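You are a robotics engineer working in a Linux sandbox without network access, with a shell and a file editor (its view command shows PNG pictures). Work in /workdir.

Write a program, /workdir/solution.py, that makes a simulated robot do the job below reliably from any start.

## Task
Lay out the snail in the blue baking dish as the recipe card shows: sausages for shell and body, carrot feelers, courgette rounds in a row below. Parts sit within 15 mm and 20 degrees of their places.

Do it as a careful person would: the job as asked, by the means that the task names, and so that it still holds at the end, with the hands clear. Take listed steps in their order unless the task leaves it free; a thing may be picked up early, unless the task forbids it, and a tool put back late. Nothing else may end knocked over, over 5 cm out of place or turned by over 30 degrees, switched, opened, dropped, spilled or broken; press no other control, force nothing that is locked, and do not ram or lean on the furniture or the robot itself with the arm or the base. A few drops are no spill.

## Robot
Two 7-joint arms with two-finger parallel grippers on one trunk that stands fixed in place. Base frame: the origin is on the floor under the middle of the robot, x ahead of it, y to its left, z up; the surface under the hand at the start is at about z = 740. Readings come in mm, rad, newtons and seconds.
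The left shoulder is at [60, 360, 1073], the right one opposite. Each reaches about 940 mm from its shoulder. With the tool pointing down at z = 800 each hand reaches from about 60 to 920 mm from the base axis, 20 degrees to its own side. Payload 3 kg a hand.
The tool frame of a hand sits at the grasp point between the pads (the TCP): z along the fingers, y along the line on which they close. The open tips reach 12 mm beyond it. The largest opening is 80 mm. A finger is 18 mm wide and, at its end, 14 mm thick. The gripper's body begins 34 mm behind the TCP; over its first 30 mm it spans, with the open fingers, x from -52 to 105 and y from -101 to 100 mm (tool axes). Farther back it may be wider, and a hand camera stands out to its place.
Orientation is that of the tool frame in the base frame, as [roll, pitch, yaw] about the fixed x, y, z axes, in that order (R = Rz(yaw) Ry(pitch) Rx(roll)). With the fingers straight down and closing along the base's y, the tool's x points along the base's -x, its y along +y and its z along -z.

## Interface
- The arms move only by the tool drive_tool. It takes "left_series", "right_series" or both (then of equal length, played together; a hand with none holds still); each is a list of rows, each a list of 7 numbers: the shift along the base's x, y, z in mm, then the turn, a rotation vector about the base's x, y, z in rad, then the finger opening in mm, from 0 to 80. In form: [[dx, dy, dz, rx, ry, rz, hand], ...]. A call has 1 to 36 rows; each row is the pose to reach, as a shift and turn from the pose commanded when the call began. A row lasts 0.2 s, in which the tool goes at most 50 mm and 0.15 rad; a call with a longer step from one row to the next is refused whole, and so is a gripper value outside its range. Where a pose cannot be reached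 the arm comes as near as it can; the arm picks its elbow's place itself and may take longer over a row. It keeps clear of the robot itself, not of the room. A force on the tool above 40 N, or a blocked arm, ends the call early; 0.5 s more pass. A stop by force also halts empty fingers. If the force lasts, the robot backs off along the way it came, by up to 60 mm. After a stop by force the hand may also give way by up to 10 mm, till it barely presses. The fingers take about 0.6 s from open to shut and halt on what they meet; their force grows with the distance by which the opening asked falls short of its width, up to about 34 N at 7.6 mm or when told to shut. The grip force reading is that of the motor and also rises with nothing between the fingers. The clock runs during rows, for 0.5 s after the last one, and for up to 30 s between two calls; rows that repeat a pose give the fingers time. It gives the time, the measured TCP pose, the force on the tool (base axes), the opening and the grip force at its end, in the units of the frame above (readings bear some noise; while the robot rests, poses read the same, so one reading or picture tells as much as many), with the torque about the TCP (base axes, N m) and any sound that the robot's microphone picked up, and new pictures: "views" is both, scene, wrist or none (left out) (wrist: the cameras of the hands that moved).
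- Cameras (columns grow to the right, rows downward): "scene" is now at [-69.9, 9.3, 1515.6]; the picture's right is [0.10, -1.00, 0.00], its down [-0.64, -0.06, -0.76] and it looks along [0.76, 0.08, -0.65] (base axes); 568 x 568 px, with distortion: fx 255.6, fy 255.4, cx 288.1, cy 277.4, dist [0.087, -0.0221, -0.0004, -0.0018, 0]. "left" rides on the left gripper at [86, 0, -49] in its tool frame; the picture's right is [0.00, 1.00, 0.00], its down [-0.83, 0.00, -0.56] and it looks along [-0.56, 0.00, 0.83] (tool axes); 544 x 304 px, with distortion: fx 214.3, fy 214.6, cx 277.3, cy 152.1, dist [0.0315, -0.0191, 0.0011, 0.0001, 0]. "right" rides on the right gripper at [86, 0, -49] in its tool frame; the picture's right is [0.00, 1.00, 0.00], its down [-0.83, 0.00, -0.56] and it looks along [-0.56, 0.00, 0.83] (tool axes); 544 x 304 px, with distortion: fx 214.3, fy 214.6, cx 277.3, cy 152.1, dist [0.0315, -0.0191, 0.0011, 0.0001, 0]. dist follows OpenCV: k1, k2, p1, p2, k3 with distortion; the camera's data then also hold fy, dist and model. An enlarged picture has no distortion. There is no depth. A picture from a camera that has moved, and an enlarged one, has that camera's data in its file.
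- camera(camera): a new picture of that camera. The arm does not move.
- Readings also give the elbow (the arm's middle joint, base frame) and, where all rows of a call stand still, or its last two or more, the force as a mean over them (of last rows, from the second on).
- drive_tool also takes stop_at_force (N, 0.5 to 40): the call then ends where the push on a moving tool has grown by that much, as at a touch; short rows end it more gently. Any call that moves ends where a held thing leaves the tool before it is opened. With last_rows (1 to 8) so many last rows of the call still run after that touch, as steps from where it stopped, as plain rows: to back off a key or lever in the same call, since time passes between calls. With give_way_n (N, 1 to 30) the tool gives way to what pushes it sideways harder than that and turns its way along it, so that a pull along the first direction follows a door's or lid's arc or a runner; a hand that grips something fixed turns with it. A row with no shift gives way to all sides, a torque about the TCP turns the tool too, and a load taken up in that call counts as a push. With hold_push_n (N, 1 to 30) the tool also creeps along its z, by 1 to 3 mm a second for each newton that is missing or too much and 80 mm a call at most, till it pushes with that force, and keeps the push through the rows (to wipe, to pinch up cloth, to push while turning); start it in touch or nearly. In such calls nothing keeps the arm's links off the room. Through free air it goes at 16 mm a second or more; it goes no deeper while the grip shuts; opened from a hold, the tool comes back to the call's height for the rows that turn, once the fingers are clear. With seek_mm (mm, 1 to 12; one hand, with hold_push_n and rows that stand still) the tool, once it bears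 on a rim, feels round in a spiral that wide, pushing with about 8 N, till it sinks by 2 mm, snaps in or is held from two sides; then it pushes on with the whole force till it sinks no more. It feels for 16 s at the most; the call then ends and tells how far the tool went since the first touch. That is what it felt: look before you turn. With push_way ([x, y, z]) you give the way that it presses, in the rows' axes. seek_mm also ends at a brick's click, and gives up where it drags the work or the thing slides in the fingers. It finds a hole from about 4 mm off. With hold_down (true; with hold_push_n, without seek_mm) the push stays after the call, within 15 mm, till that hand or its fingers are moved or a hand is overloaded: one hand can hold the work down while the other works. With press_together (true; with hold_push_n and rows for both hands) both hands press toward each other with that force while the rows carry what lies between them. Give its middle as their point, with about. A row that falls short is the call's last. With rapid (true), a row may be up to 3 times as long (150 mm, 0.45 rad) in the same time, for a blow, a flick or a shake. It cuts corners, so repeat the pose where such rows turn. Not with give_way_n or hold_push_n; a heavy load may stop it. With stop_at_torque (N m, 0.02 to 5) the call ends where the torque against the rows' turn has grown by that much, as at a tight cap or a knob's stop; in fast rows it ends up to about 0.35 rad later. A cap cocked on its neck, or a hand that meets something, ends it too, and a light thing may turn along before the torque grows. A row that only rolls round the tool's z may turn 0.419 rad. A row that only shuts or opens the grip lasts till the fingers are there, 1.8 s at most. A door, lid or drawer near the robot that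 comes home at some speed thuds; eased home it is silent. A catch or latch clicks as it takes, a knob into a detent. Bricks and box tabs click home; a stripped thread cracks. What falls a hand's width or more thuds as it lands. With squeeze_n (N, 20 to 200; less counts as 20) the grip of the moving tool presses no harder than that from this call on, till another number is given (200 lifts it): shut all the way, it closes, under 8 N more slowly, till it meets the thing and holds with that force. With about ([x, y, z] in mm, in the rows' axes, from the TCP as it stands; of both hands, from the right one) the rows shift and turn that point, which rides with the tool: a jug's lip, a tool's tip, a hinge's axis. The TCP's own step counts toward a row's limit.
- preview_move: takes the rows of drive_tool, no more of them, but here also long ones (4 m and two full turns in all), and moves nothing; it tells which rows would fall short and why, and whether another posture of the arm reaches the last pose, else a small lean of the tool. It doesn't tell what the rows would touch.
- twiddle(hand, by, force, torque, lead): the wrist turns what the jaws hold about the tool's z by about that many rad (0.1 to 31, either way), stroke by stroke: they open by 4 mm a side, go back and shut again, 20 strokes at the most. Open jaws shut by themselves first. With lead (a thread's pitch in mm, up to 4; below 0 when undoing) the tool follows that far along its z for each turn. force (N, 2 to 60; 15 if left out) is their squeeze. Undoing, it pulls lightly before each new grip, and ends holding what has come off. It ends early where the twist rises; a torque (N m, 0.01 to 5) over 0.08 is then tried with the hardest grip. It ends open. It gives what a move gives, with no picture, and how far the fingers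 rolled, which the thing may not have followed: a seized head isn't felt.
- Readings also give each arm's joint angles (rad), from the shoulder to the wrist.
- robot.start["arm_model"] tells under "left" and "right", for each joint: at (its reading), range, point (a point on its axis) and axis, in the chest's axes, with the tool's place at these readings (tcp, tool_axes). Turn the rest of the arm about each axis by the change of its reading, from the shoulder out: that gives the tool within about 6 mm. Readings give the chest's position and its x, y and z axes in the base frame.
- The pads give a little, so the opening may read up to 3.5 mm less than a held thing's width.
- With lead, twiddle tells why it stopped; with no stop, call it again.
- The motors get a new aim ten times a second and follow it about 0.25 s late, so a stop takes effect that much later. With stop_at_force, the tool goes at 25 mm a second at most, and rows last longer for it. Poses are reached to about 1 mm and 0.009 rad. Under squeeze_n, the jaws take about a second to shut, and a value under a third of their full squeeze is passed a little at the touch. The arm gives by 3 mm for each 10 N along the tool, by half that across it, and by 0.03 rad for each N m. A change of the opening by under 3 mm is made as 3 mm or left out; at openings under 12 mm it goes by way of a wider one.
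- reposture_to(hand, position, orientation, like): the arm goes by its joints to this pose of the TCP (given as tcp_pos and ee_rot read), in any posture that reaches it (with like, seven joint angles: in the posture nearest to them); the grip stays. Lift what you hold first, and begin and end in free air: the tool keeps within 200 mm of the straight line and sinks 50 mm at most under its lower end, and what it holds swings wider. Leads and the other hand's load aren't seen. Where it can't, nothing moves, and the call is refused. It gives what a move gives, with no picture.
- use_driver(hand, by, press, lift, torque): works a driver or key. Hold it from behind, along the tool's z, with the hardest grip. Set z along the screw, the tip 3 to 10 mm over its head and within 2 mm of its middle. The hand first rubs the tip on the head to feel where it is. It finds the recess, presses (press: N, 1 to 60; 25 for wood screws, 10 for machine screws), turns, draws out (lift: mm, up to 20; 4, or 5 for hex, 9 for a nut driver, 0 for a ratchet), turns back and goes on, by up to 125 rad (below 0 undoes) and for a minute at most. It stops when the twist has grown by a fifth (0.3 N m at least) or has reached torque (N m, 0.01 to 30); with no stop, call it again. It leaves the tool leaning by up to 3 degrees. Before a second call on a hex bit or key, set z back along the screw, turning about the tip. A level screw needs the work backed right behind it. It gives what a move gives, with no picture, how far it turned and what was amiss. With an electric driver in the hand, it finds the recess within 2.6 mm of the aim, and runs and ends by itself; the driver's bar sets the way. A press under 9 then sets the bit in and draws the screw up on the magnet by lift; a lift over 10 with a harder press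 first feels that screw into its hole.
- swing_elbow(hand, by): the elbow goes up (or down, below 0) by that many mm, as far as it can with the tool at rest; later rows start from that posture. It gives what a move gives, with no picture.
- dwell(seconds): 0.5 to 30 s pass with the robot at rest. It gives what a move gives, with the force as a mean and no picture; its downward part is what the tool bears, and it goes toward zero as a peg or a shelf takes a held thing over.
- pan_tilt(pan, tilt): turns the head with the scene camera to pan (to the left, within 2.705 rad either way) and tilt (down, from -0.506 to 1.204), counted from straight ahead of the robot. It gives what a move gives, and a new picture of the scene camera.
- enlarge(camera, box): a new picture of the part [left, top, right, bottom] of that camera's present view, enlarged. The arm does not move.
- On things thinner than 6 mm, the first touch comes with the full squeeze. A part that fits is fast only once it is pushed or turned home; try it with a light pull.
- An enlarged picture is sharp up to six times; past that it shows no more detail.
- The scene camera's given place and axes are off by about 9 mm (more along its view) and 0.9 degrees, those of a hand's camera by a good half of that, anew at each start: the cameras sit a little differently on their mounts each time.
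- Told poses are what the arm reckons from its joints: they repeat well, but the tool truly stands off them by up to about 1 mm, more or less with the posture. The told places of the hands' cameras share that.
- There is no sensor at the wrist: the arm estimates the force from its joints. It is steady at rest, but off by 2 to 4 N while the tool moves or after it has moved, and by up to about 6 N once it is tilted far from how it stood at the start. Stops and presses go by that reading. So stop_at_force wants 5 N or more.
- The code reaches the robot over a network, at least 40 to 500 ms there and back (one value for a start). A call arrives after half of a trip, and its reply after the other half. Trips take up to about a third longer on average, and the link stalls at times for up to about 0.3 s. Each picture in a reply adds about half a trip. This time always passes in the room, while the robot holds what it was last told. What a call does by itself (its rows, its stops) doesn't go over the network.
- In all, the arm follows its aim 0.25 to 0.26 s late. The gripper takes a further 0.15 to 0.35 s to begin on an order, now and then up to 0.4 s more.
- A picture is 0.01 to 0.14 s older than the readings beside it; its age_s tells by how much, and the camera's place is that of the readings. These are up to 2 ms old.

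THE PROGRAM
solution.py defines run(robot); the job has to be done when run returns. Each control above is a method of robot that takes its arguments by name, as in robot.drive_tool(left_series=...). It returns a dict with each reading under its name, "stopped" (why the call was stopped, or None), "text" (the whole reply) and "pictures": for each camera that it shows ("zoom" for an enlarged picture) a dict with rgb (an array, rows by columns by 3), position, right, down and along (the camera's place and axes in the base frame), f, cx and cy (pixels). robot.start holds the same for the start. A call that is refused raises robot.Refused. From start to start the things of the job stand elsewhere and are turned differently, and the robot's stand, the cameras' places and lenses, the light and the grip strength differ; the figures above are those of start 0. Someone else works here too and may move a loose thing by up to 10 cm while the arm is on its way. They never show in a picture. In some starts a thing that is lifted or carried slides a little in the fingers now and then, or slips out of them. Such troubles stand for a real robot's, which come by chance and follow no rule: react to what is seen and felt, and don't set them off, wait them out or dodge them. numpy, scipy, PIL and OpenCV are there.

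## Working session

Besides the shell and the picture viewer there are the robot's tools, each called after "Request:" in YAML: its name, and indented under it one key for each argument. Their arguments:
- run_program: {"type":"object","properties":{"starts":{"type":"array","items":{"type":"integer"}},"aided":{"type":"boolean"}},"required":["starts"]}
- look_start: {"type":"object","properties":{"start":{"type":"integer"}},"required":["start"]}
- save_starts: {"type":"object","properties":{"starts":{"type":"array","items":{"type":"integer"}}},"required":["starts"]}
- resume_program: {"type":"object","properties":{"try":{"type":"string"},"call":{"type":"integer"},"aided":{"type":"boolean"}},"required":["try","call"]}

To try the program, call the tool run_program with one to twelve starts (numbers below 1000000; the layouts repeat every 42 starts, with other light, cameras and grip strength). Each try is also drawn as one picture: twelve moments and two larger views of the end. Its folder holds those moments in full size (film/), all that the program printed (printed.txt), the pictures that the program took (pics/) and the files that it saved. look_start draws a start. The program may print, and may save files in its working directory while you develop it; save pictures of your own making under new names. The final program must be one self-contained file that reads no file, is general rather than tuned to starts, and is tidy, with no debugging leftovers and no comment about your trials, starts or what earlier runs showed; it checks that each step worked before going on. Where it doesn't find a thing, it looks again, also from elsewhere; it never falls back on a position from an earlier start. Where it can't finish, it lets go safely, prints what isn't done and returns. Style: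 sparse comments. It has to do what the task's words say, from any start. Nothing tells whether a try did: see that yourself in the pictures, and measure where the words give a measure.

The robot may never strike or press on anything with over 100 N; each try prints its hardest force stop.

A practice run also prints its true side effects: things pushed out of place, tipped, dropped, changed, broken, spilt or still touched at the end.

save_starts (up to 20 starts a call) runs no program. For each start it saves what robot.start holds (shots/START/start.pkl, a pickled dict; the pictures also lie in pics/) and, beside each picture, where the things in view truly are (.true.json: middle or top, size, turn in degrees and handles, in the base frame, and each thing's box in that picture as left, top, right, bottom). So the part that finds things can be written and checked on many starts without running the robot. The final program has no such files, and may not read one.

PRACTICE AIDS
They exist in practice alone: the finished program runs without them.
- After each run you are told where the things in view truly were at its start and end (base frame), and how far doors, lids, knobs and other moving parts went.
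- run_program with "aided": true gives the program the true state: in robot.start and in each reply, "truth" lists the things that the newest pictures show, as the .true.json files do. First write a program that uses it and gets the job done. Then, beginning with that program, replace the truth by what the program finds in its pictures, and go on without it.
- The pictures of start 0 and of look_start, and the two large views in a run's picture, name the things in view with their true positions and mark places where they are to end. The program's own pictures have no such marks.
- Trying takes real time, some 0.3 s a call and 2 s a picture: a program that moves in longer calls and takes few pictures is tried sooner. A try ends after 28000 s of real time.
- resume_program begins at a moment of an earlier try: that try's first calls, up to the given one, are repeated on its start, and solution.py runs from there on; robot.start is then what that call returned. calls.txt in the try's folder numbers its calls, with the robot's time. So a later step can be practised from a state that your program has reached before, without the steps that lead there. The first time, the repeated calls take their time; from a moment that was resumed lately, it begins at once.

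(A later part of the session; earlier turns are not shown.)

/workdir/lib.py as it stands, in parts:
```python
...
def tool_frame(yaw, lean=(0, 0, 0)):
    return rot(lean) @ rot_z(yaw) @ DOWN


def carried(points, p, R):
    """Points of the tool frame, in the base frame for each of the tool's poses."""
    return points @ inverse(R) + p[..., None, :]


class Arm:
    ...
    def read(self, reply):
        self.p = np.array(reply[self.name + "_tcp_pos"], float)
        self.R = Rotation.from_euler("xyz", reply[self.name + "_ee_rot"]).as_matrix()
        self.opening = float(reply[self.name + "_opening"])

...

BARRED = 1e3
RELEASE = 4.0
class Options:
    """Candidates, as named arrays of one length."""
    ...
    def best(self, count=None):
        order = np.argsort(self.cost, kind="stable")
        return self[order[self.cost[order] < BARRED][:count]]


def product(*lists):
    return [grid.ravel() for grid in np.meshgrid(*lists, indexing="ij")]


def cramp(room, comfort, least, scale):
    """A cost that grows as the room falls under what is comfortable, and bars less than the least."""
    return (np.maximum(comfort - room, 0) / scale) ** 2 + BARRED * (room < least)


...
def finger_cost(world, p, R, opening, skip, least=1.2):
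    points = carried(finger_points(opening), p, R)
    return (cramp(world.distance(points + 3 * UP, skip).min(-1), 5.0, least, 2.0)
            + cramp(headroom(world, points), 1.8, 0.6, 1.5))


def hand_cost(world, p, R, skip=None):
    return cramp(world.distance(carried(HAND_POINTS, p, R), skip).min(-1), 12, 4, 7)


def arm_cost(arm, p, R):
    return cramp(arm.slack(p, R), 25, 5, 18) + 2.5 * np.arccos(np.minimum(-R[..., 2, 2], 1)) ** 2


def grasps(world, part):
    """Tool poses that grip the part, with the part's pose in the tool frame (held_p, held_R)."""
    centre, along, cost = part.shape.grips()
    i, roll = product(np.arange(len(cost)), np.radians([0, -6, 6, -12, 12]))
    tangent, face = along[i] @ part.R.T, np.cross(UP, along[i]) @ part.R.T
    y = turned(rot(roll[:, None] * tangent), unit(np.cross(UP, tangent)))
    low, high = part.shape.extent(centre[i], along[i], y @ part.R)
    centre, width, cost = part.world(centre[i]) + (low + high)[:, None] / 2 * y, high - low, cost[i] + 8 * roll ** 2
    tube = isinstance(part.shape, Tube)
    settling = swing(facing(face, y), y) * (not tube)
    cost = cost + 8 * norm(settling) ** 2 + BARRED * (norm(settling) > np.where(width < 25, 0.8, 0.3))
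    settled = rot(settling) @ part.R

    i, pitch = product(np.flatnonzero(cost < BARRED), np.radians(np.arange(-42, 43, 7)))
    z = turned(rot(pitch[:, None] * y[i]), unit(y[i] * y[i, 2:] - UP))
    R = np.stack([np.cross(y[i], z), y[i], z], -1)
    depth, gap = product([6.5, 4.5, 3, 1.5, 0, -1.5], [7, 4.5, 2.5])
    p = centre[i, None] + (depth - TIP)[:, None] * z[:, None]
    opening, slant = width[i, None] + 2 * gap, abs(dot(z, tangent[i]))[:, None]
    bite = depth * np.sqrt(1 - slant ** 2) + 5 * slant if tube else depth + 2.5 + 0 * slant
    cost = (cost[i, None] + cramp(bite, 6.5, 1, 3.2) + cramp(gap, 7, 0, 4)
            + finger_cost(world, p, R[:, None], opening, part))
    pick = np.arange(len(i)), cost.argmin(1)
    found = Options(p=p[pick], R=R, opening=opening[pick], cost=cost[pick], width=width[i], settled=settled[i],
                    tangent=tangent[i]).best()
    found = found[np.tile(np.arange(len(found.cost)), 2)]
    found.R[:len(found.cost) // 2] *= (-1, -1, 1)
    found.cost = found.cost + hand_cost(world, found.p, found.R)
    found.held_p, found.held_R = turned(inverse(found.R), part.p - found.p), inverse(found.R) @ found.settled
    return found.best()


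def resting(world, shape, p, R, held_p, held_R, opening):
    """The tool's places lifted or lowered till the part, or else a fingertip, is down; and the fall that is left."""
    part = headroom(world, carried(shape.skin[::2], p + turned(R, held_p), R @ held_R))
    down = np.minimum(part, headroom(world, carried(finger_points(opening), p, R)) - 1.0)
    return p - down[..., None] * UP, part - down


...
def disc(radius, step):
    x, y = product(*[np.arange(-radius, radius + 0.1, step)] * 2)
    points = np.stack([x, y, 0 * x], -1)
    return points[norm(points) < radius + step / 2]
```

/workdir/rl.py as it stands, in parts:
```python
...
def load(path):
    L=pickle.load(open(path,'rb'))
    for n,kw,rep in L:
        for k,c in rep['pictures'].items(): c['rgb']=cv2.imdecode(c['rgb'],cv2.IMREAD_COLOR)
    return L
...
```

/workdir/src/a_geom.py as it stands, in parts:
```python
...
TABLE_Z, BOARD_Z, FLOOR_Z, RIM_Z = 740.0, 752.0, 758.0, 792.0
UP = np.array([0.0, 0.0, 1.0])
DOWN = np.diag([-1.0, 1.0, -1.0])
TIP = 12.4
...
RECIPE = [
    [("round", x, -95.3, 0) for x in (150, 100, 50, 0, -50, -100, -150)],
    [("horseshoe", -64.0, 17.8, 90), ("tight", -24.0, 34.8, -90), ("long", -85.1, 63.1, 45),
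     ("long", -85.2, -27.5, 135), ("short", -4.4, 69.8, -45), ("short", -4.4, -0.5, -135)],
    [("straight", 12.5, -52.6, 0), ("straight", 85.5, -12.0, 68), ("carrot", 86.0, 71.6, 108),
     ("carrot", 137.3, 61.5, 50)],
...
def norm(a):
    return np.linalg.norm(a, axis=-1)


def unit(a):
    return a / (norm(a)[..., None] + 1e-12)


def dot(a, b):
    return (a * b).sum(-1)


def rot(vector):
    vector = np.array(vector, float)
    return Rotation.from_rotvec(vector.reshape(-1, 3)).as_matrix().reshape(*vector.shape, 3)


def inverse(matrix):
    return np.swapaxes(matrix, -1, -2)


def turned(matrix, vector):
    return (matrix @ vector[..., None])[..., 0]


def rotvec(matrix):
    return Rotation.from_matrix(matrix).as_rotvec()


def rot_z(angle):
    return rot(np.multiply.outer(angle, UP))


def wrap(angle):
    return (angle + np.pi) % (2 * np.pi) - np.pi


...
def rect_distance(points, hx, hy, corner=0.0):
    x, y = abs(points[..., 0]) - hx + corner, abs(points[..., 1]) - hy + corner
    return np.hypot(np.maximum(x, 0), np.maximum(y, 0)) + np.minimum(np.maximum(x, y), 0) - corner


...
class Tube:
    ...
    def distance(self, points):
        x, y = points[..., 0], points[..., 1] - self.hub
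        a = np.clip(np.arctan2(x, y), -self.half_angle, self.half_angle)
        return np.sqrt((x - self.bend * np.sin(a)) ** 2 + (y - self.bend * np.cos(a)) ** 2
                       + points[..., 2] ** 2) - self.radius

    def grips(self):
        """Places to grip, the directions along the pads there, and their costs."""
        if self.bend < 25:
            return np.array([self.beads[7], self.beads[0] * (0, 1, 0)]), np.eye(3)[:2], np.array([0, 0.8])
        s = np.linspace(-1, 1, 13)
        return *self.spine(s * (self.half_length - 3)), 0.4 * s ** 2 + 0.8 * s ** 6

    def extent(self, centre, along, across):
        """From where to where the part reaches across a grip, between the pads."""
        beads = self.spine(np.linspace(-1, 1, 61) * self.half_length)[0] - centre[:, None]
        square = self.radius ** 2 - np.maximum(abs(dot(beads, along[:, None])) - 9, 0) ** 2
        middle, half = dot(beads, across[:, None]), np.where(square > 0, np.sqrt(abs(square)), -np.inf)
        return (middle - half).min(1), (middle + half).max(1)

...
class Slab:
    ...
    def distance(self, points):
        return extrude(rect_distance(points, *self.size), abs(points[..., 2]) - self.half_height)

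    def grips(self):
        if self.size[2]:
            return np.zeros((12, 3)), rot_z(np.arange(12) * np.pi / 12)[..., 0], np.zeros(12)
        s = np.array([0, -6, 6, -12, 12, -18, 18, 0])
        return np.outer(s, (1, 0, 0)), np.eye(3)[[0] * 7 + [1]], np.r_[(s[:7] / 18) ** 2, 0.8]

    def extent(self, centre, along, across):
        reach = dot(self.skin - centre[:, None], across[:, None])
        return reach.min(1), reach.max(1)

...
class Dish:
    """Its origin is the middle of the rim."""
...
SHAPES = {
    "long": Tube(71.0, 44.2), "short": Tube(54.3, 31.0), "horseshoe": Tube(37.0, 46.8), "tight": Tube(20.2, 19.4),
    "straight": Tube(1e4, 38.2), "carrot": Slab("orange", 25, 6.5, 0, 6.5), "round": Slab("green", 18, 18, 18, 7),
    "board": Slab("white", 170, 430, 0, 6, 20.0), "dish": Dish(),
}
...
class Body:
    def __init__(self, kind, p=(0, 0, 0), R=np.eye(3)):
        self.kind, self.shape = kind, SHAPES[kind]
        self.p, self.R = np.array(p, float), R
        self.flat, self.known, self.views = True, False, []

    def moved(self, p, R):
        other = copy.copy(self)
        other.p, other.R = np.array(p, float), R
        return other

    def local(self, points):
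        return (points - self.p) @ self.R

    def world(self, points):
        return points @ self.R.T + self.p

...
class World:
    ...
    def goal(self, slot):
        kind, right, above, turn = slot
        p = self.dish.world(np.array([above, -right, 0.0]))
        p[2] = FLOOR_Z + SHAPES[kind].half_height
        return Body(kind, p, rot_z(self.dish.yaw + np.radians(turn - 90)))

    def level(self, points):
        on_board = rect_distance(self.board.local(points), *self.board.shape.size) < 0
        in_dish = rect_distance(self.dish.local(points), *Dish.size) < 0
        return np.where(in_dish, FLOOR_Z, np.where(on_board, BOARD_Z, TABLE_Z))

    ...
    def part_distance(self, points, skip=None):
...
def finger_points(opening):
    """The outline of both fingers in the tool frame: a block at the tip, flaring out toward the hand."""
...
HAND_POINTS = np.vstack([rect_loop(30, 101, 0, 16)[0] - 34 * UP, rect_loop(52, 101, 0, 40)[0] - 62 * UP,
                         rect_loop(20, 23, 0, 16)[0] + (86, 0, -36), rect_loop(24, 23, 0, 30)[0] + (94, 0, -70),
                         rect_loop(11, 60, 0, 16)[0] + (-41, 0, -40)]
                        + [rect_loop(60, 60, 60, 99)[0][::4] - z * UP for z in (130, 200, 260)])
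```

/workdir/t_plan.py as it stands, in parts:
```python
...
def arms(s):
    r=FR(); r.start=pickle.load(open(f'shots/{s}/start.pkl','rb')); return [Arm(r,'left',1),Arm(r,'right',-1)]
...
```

```bash
cd /workdir && python - <<'E'
s=open('src/a_geom.py').read()
s=s.replace('''        s = np.array([0, -6, 6, -12, 12, -18, 18, 0])
        return np.outer(s, (1, 0, 0)), np.eye(3)[[0] * 7 + [1]], np.r_[(s[:7] / 18) ** 2, 0.8]
''','''        centres = np.vstack([np.outer(np.arange(-18, 19, 6), (1, 0, 0)), np.outer((-6, -3, 0, 3, 6), (0, 1, 0))])
        return centres, np.eye(3)[[0] * 7 + [1] * 5], norm(centres / (18, 6, 1)) ** 2 + np.repeat((0, 0.6), (7, 5))
''')
s=s.replace('''        self.flat, self.known, self.views = True, False, []
''','''        self.flat, self.known, self.views, self.searches = True, False, [], 0
''')
open('src/a_geom.py','w').write(s)

s=open('src/d_plan.py').read()
s=s.replace('''                    tangent=tangent[i]).best()''','''                    along=along[i]).best()''')
s=s.replace('''    tangent, face = along[i] @ part.R.T, np.cross(UP, along[i]) @ part.R.T
''','''    centre, along, cost = centre[i], along[i], cost[i] + 8 * roll ** 2
    tangent, face = along @ part.R.T, np.cross(UP, along) @ part.R.T
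''')
s=s.replace('''    low, high = part.shape.extent(centre[i], along[i], y @ part.R)
    centre, width, cost = part.world(centre[i]) + (low + high)[:, None] / 2 * y, high - low, cost[i] + 8 * roll ** 2
''','''    low, high = part.shape.extent(centre, along, y @ part.R)
    centre, width = part.world(centre) + (low + high)[:, None] / 2 * y, high - low
''')
s+='''

def levelled(options, share=1.0):
    """Tool orientations at yaw 0 that close level and bring the gripped stretch of the part level, or partly so."""
    tangent = turned(options.held_R, options.along)
    pitch = wrap(2 * np.arctan2(tangent[:, 2], tangent[:, 0])) / 2
    return DOWN @ rot(np.outer(share * pitch, (0, 1, 0)))


def relay_cost(part, options):
    """What it adds to a grasp's cost to set the part down on an open surface."""
    R = levelled(options)
    bottom = carried(part.shape.skin[::2], turned(R, options.held_p), R @ options.held_R)[..., 2].min(-1)
    hand, finger = ((points @ inverse(R))[..., 2].min(-1) - bottom for points in (HAND_POINTS, finger_points(20)))
    return cramp(hand, 14, 6, 7) + cramp(finger, 0, -6, 3) + 1.5 * np.arccos(-R[:, 2, 2]) ** 2


def relays(world, arm, part, grasp, taker, goal):
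    """Tool poses that set the held part down in the open, where the taker's arm gets it easily."""
    x, y = product(np.arange(-140, 141, 20), np.arange(-400, 401, 20))
    spots = world.board.world(np.stack([x, y, 0 * x], -1))
    spots[:, 2] = world.level(spots) + part.shape.half_height
    spots = spots[world.distance(spots + 60 * UP) > 25]
    i, yaw, share = product(np.arange(len(spots)), np.arange(12) * np.pi / 6, [1.0, 0.5, 0.0])
    options = grasp[np.zeros(len(i), int)]
    R = options.to_R = rot_z(yaw) @ levelled(options, share)
    p = options.to_p = spots[i] - turned(R, options.held_p)
    slots = np.array([world.goal(slot).p for step in RECIPE for slot in step])
    options.cost = (arm_cost(arm, p, R) + cramp(-norm((spots - taker.shoulder)[:, :2]), -740, -np.inf, 35)[i]
                    + cramp(world.part_distance(spots, part), 55, 12, 30)[i] + 0.002 * norm(p - arm.p)
                    + cramp(norm(spots[:, None] - slots).min(1), 50 if goal else 90, 0, 50 if goal else 30)[i]
                    + 0.1 * norm(rotvec(R @ arm.R.T)) + 3 * (1 - share) * norm(rotvec(levelled(options) @ DOWN)))
    options = options.best(2500)
    options.to_p, fall = resting(world, part.shape, options.to_p, options.to_R, options.held_p, options.held_R, grasp.width)
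    p, R = options.to_p, options.to_R
    skin = carried(part.shape.skin[::2], p + turned(R, options.held_p), R @ options.held_R)
    edge = -rect_distance(world.board.local(skin), *world.board.shape.size).max(-1)
    wall = abs(rect_distance(world.dish.local(skin), *Dish.size)).min(-1) - 4
    room = np.minimum.reduce([world.part_distance(skin, part).min(-1), wall - 6, edge + 12])
    options.cost = (options.cost + cramp(room, 28, 4, 12) + BARRED * (edge < 0) + cramp(-fall, -1, -12, 3)
                    + hand_cost(world, p, R, part) + finger_cost(world, p, R, grasp.width + 14, part))
    return options.best()


def pushed(part, contact, way, stroke):
    """Where a part ends that is pushed at the contact point."""
    p, R, lever = part.p, part.R, (contact - part.p) * (1, 1, 0)
    spread = (0.55 * norm(part.shape.skin).max()) ** 2
    for _ in range(5):
        step = (spread * way + lever * dot(lever, way)) / (spread + dot(lever, lever)) * stroke / 5
        turn = rot(np.cross(lever, step) / spread)
        p, R, lever = p + step, turn @ R, turn @ lever
    return part.moved(p, R)


def nudges(world, arm, part):
    """Strokes (p to to_p) of the shut fingers that free a part; the cost takes in the grasp that follows."""
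    contacts = part.world(np.unique(part.shape.grips()[0], axis=0)[::2])
    outward = unit((part.p - arm.shoulder) * (1, 1, 0))
    i, heading, yaw, lean, height = product(np.arange(len(contacts)), np.arange(12) * np.pi / 6, np.arange(8) * np.pi / 4,
                                            [0, 0.2, 0.35, 0.5, 0.62], [BOARD_Z + 1.8, part.p[2] - 3.5])
    R = tool_frame(world.board.yaw + yaw, np.outer(lean, np.cross(outward, UP)))
    way, tips = rot_z(world.board.yaw + heading)[..., 0], finger_points(0)
    p = contacts[i] - TIP * R[..., 2]
    p[:, 2] = height - (tips @ inverse(R))[..., 2].min(-1)
    options = Options(p=p, R=R, way=way, contact=contacts[i], group=i * 12 + np.rint(heading * 6 / np.pi),
                      cost=arm_cost(arm, p, R) + cramp(contacts[i, 2] + part.shape.half_height - height, 7, 3.4, 4)).best()
    backs = np.arange(44, -1, -2.0)
    points = carried(tips, options.p[:, None] - backs[:, None] * options.way[:, None], options.R[:, None])
    touching = part.distance(points).min(-1) < 0
    options.p = options.p - (backs[touching.argmax(1)] + 6)[:, None] * options.way
    options.cost = options.cost + BARRED * (touching[:, 0] | ~touching.any(1)) + finger_cost(world, options.p, options.R, 0, part)
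    options = options.best()
    i, stroke = product(np.arange(len(options.cost)), [14, 24, 36])
    options = options[i]
    options.stroke, options.to_p = stroke, options.p + (stroke + 5)[:, None] * options.way
    for p in (options.p, options.to_p):
        options.cost = options.cost + (hand_cost(world, p, options.R) + arm_cost(arm, p, options.R)) / 2
        options.cost = options.cost + finger_cost(world, (p + options.to_p) / 2, options.R, 0, part)
    options = options.best()
    options = options[np.unique(options.group * 100 + options.stroke, return_index=True)[1]]
    results = [pushed(part, *row) for row in zip(options.contact, options.way, options.stroke)]
    for k, result in enumerate(results):
        room = world.distance(result.world(part.shape.skin) + UP, part).min()
        around = world.distance(result.world(part.shape.grips()[0])[:, None] * (1, 1, 0) + disc(24, 8)
                                + (part.p[2] - 2) * UP, part) < 1
        options.cost[k] += BARRED * (room < -2.5 or world.level(result.p) != world.level(part.p)) + 12 * around.mean()
    options.result = np.array(results)
    options, part.known = options.best(24), False
    for k, result in enumerate(options.result):
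        after = grasps(world, result)
        options.cost[k] = 0.3 * options.cost[k] + (after.cost + arm_cost(arm, after.p, after.R)).min(initial=50)
    part.known = True
    return options.best()
'''
open('src/d_plan.py','w').write(s)
E
cat > t_nudge.py <<'E'
from t_plan import *
for s,pos in [(7,(905,492)),(12,(857,269)),(13,(487,328)),(13,(862,-166)),(18,(533,319)),(18,(525,407)),(14,(476,384)),(1,(701,-320)),(7,(850,-72)),(7,(897,-92)),(17,(903,-311))]:
    w=pickle.load(open(f'tmp/w{s}.pkl','rb')); A=arms(s)
    for p in w.parts: p.shape=SHAPES[p.kind]
    part=min(w.parts,key=lambda p:norm(p.p[:2]-pos)); arm=min(A,key=lambda a:norm(a.shoulder-part.p)); t0=time.time()
    G=grasps(w,part); c=(G.cost+arm_cost(arm,G.p,G.R)).min(initial=999)
    N=nudges(w,arm,part); print(s,part.kind,part.p,f'now {c:.1f}',f'{time.time()-t0:.0f}s',len(N.cost))
    for k in range(min(2,len(N.cost))):
        n=N[k]; print(f'    {n.cost:.1f}',n.contact-part.p,n.way,n.stroke,'p',n.p,'lean',f'{np.degrees(np.arccos(-n.R[2,2])):.0f}','->',n.result.p-part.p,f'{np.degrees(n.result.yaw-part.yaw):.0f}')
E
cat src/[a-d]_*.py > lib.py; python t_nudge.py
```

```text
7 long [905.6 492.1 749. ] now 999.0 10s 24
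    50.7 [ 6.7  0.2 -0. ] [ 0.9 -0.5  0. ] 14 p [897.7 496.3 770. ] lean 29 -> [12.1 -6.6  0. ] -3
    50.7 [ 6.7  0.2 -0. ] [ 0.5 -0.9  0. ] 24 p [900.4 501.7 770. ] lean 29 -> [ 12.  -19.7   0. ] -9
12 long [857.7 269.2 749. ] now 999.0 13s 24
    2.0 [ 5.4 38.9 -0. ] [0.5 0.9 0. ] 36 p [837.7 268.5 768.9] lean 11 -> [11.  32.7  0. ] -10
    2.3 [-6.7  0.1 -0. ] [0.5 0.9 0. ] 36 p [833.7 243.6 768. ] lean 11 -> [17.8 29.5  0. ] -15
13 short [487.  328.6 749. ] now 999.0 11s 24
    0.5 [-1.1 18.3 -0. ] [-0.9  0.5  0. ] 36 p [508.5 333.9 766.2] lean 0 -> [-21.6  20.7   0. ] 32
    0.5 [-3.5  9.3 -0. ] [-1.  0.  0.] 36 p [511.5 337.9 766.2] lean 0 -> [-31.6   2.8   0. ] 30
13 straight [ 862.1 -166.6  749. ] now 999.0 12s 24
    3.8 [-1.6 11.6 -0. ] [ 0.9 -0.5  0. ] 24 p [ 847.8 -150.9  769.6] lean 20 -> [ 17.4 -12.1   0. ] -17
    4.5 [-1.6 11.6 -0. ] [ 0.5 -0.9  0. ] 36 p [ 848.4 -142.1  769.6] lean 20 -> [ 15.2 -31.3   0. ] -13
18 short [533.3 319.4 749. ] now 4.9 13s 24
    0.2 [ 4.5 17.8 -0. ] [-1. -0.  0.] 36 p [567.8 337.2 766.2] lean 0 -> [-21.6   1.    0. ] 46
    0.2 [ 5.2  8.5 -0. ] [-0.9  0.5  0. ] 36 p [564.5 312.9 766.2] lean 0 -> [-25.5  16.1   0. ] 35
18 tight [525.4 407.4 749. ] now 3.9 2s 23
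    0.1 [-3.1  3.  -0. ] [-0.9 -0.5  0. ] 36 p [555.1 429.4 766.2] lean 0 -> [-29.9 -15.9   0. ] 33
    0.1 [-3.1  3.  -0. ] [-0.5  0.9  0. ] 24 p [538.3 382.7 766.2] lean 0 -> [-12.4  20.4   0. ] -6
14 short [475.9 384.4 749. ] now 3.2 12s 24
    0.1 [  6.3 -26.2   0. ] [-0.  1.  0.] 36 p [482.2 328.2 757.9] lean 0 -> [-6.6 33.7  0. ] 15
    0.1 [-4.3 -0.6 -0. ] [-0.5 -0.9  0. ] 24 p [495.5 425.4 766.2] lean 0 -> [-12.1 -20.1   0. ] 9
1 carrot [ 701.5 -320.6  746.5] now 4.8 2s 4
    2.9 [ 0.5 -3.   0. ] [-1. -0.  0.] 14 p [ 746.  -323.5  755.4] lean 0 -> [-13.4   0.    0. ] -11
    4.9 [-17.7  -3.1   0. ] [0.9 0.5 0. ] 14 p [ 659.5 -337.7  755.4] lean 0 -> [12.5  3.6  0. ] -11
7 carrot [849.9 -72.4 758.5] now 6.9 12s 24
    4.1 [  0.1 -18.    0. ] [-0.5  0.9  0. ] 14 p [ 861.  -117.8  771.2] lean 20 -> [-2.2 11.6  0. ] -16
    4.8 [-3. -0. -0.] [-0.  1.  0.] 24 p [ 842.9 -111.9  772.2] lean 20 -> [-0.1 23.1  0. ] -18
7 carrot [897.1 -92.5 755.5] now 5.0 8s 24
    5.8 [ 5.3 -1.6 -2.3] [-0.  1.  0.] 14 p [ 895.6 -120.3  771.3] lean 36 -> [-0.3 12.3  0. ] -342
    6.2 [ 5.3 -1.6 -2.3] [-0.  1.  0.] 24 p [ 895.6 -120.3  771.3] lean 36 -> [-0.3 21.1  0. ] -329
17 carrot [ 903.  -311.3  752.4] now 5.3 9s 24
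    2.4 [-2.7 -5.2  1.5] [ 0.5 -0.9  0. ] 36 p [ 884.1 -295.9  768.8] lean 20 -> [ 14.9 -30.4   0. ] 32
    2.8 [-2.7 -5.2  1.5] [ 0.9 -0.5  0. ] 24 p [ 873.6 -303.7  768.8] lean 20 -> [ 17.8 -11.2   0. ] 31
```

```bash
cd /workdir && python - <<'E'
s=open('src/d_plan.py').read()
a=s.index('def nudges(')
s=s[:a]+'''def strokes(world, arm, part):
    """Level strokes of the shut fingers, from p to to_p, that meet the part squarely and touch nothing else."""
    aims, tips = part.world(np.unique(part.shape.grips()[0], axis=0)[::2]), finger_points(0)
    i, heading, yaw, lean, height = product(np.arange(len(aims)), np.arange(12) * np.pi / 6, np.arange(8) * np.pi / 4,
                                            [0, 0.2, 0.35, 0.5, 0.62], [BOARD_Z + 1.8, part.p[2] - 3.5])
    R = tool_frame(yaw, np.outer(lean, np.cross(unit((part.p - arm.shoulder) * (1, 1, 0)), UP)))
    p = aims[i] - TIP * R[..., 2]
    p[:, 2] = height - (tips @ inverse(R))[..., 2].min(-1)
    cost = arm_cost(arm, p, R) + cramp(aims[i, 2] + part.shape.half_height - height, 7, 3.4, 4)
    options = Options(p=p, R=R, way=rot_z(world.board.yaw + heading)[..., 0], cost=cost).best()
    options.p = options.p - 50 * options.way
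    for _ in range(8):
        points = carried(tips, options.p, options.R)
        gaps = part.distance(points)
        options.p = options.p + gaps.min(-1)[:, None] * options.way
    weights = np.exp(gaps.min(-1, keepdims=True) - gaps)
    options.contact = turned(inverse(points), weights) / weights.sum(-1, keepdims=True)
    slope = np.stack([part.distance(options.contact + e) - part.distance(options.contact - e) for e in np.eye(3)[:2]], -1)
    options.cost = options.cost + BARRED * ((abs(gaps.min(-1)) > 1) | (dot(unit(slope), options.way[:, :2]) > -0.72))
    options = options.best()
    i, stroke = product(np.arange(len(options.cost)), [12, 22, 34, 48])
    options = options[i]
    options.stroke, options.to_p = stroke, options.p + stroke[:, None] * options.way
    options.p = options.p - 6 * options.way
    for p in (options.p, (options.p + options.to_p) / 2, options.to_p):
        options.cost = options.cost + (hand_cost(world, p, options.R) + arm_cost(arm, p, options.R)
                                       + finger_cost(world, p, options.R, 0, part)) / 3 * 1.01
    options = options.best()
    keys = np.c_[options.contact[:, :2] / 10, options.way * 10, options.stroke].round()
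    return options[np.unique(keys, axis=0, return_index=True)[1]]


def nudges(world, arm, part):
    """Strokes that free the part for a grasp; their cost takes in that of the grasp."""
    options = strokes(world, arm, part)
    options.result = np.array([pushed(part, *row) for row in zip(options.contact, options.way, options.stroke)])
    centres, along, _ = part.shape.grips()
    low, high = part.shape.extent(centres, along, np.cross(UP, along))
    stroke_cost = options.cost + options.stroke / 40
    for k, result in enumerate(options.result):
        p, R = result.world(centres) + 9 * UP, tool_frame(result.yaw + np.arctan2(along[:, 1], along[:, 0]))
        way = (p - arm.shoulder) * (1, 1, 0)
        far = np.maximum(norm(way) - 800, 0) / (18 + 40 * abs(dot(unit(way), R[..., 0])))
        blocked = world.distance(result.world(part.shape.skin) + UP, part).min() < -2.5
        options.cost[k] = (0.3 * stroke_cost[k] + BARRED * (blocked or world.level(result.p) != world.level(part.p))
                           + (np.minimum(finger_cost(world, p, R, high - low + 10, part), 20) + far ** 2).min())
    options.stroke_cost = stroke_cost
    options, part.known = options.best(16), False
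    for k, result in enumerate(options.result):
        after = grasps(world, result)
        options.cost[k] = 0.3 * options.stroke_cost[k] + (after.cost + arm_cost(arm, after.p, after.R)).min(initial=50)
    part.known = True
    return options.best()
'''
s=s.replace("BARRED = 1e3","BARRED = 1e3").replace("+ BARRED * (room < least)","+ 3 * BARRED * (room < least)").replace(" / 3 * 1.01"," / 3")
open('src/d_plan.py','w').write(s)
E
cat src/[a-d]_*.py > lib.py; python t_nudge.py
```

```text
7 long [905.6 492.1 749. ] now 999.0 7s 16
    50.6 [ -2.7 -24.7   8.6] [1. 0. 0.] 12 p [892.2 477.7 770. ] lean 29 -> [6.8 0.1 0. ] 12
    50.6 [ -1.2 -20.3   8.7] [ 0.9 -0.5  0. ] 12 p [894.3 484.1 770. ] lean 29 -> [ 6.9 -6.   0. ] 10
12 long [857.7 269.2 749. ] now 999.0 9s 16
    4.6 [-10.5   4.5   8.6] [0.9 0.5 0. ] 12 p [831.3 272.3 768. ] lean 11 -> [9.8 4.7 0. ] -7
    4.9 [-10.   11.3   8.7] [0.9 0.5 0. ] 12 p [831.8 283.4 768. ] lean 11 -> [8.3 4.4 0. ] -10
13 short [487.  328.6 749. ] now 999.0 8s 16
    0.8 [10.1 22.5  4.9] [-1.  0.  0.] 34 p [512.1 337.9 766.2] lean 0 -> [-15.7  -2.1   0. ] 44
    1.3 [5.9 0.6 4.9] [-1.  0.  0.] 34 p [507.9 328.6 766.2] lean 0 -> [-34.   -0.3   0. ] 3
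13 straight [ 862.1 -166.6  749. ] now 999.0 8s 16
    1.8 [-6.6 23.3  9.6] [ 0.9 -0.5  0. ] 48 p [ 844.  -138.   769.6] lean 20 -> [ 23.1 -23.4   0. ] -45
    2.1 [-7.5 20.6  8.9] [ 0.9 -0.5  0. ] 48 p [ 846.2 -140.6  770.5] lean 29 -> [ 26. -25.   0.] -42
18 short [533.3 319.4 749. ] now 4.9 9s 16
    0.8 [13.1 14.2  4.9] [-1. -0.  0.] 22 p [568.5 337.2 766.2] lean 0 -> [-15.2  -4.5   0. ] 24
    0.9 [11.8 23.1  4.9] [-1. -0.  0.] 22 p [567.1 346.2 766.2] lean 0 -> [-10.1  -3.5   0. ] 27
18 tight [525.4 407.4 749. ] now 3.9 1s 16
    0.2 [14.6 -0.2  4.9] [-1. -0.  0.] 12 p [561.9 410.5 766.2] lean 0 -> [-12.    0.1   0. ] -0
    0.3 [ 7.4 -9.   5.8] [-0.9  0.5  0. ] 12 p [547.2 394.4 769.2] lean 11 -> [-8.8  7.1  0. ] -10
14 short [475.9 384.4 749. ] now 3.2 9s 16
    0.2 [  8.4 -13.    4.9] [-1. -0.  0.] 12 p [499.2 383.8 766.2] lean 0 -> [-8.8  1.7  0. ] -14
    0.2 [ 6.1 -6.7  5. ] [-1. -0.  0.] 12 p [502.  383.9 766.2] lean 0 -> [-10.9   0.9   0. ] -9
1 carrot [ 701.5 -320.6  746.5] now 4.8 3s 6
    2.5 [-24.8  -3.9   0.7] [0.9 0.5 0. ] 12 p [ 662.5 -340.7  755.4] lean 0 -> [10.7  2.3  0. ] -8
    5.0 [25.4  1.5  1.3] [-1. -0.  0.] 12 p [ 746.9 -323.6  755.4] lean 0 -> [-12.   -0.6   0. ] 1
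7 carrot [849.9 -72.4 758.5] now 6.9 9s 16
    2.6 [-5.9 18.2  6.4] [ 0.9 -0.5  0. ] 34 p [823.4 -54.9 772.3] lean 20 -> [ 11.8 -15.8   0. ] -55
    2.9 [-5.9 18.2  6.4] [ 0.9 -0.5  0. ] 22 p [823.4 -54.9 772.3] lean 20 -> [  8.1 -11.9   0. ] -33
7 carrot [897.1 -92.5 755.5] now 5.0 5s 14
    6.1 [ 7.2 -8.3  3.4] [-0.5  0.9  0. ] 12 p [ 908.8 -122.3  771.3] lean 36 -> [-6.7  9.7  0. ] 5
    50.6 [-13.9  -2.8   8.8] [-0.  1.  0.] 12 p [ 875.6 -116.6  770.8] lean 29 -> [0.2 6.3 0. ] -23
17 carrot [ 903.  -311.3  752.4] now 5.3 7s 16
    2.2 [-14.1 -10.2   7.9] [ 0.5 -0.9  0. ] 12 p [ 879.1 -306.9  771.1] lean 20 -> [ 1.3 -5.6  0. ] 22
    2.3 [-16.  -14.2   7.8] [ 0.9 -0.5  0. ] 12 p [ 869.1 -314.6  768.8] lean 20 -> [ 4.3 -0.9  0. ] 21
```

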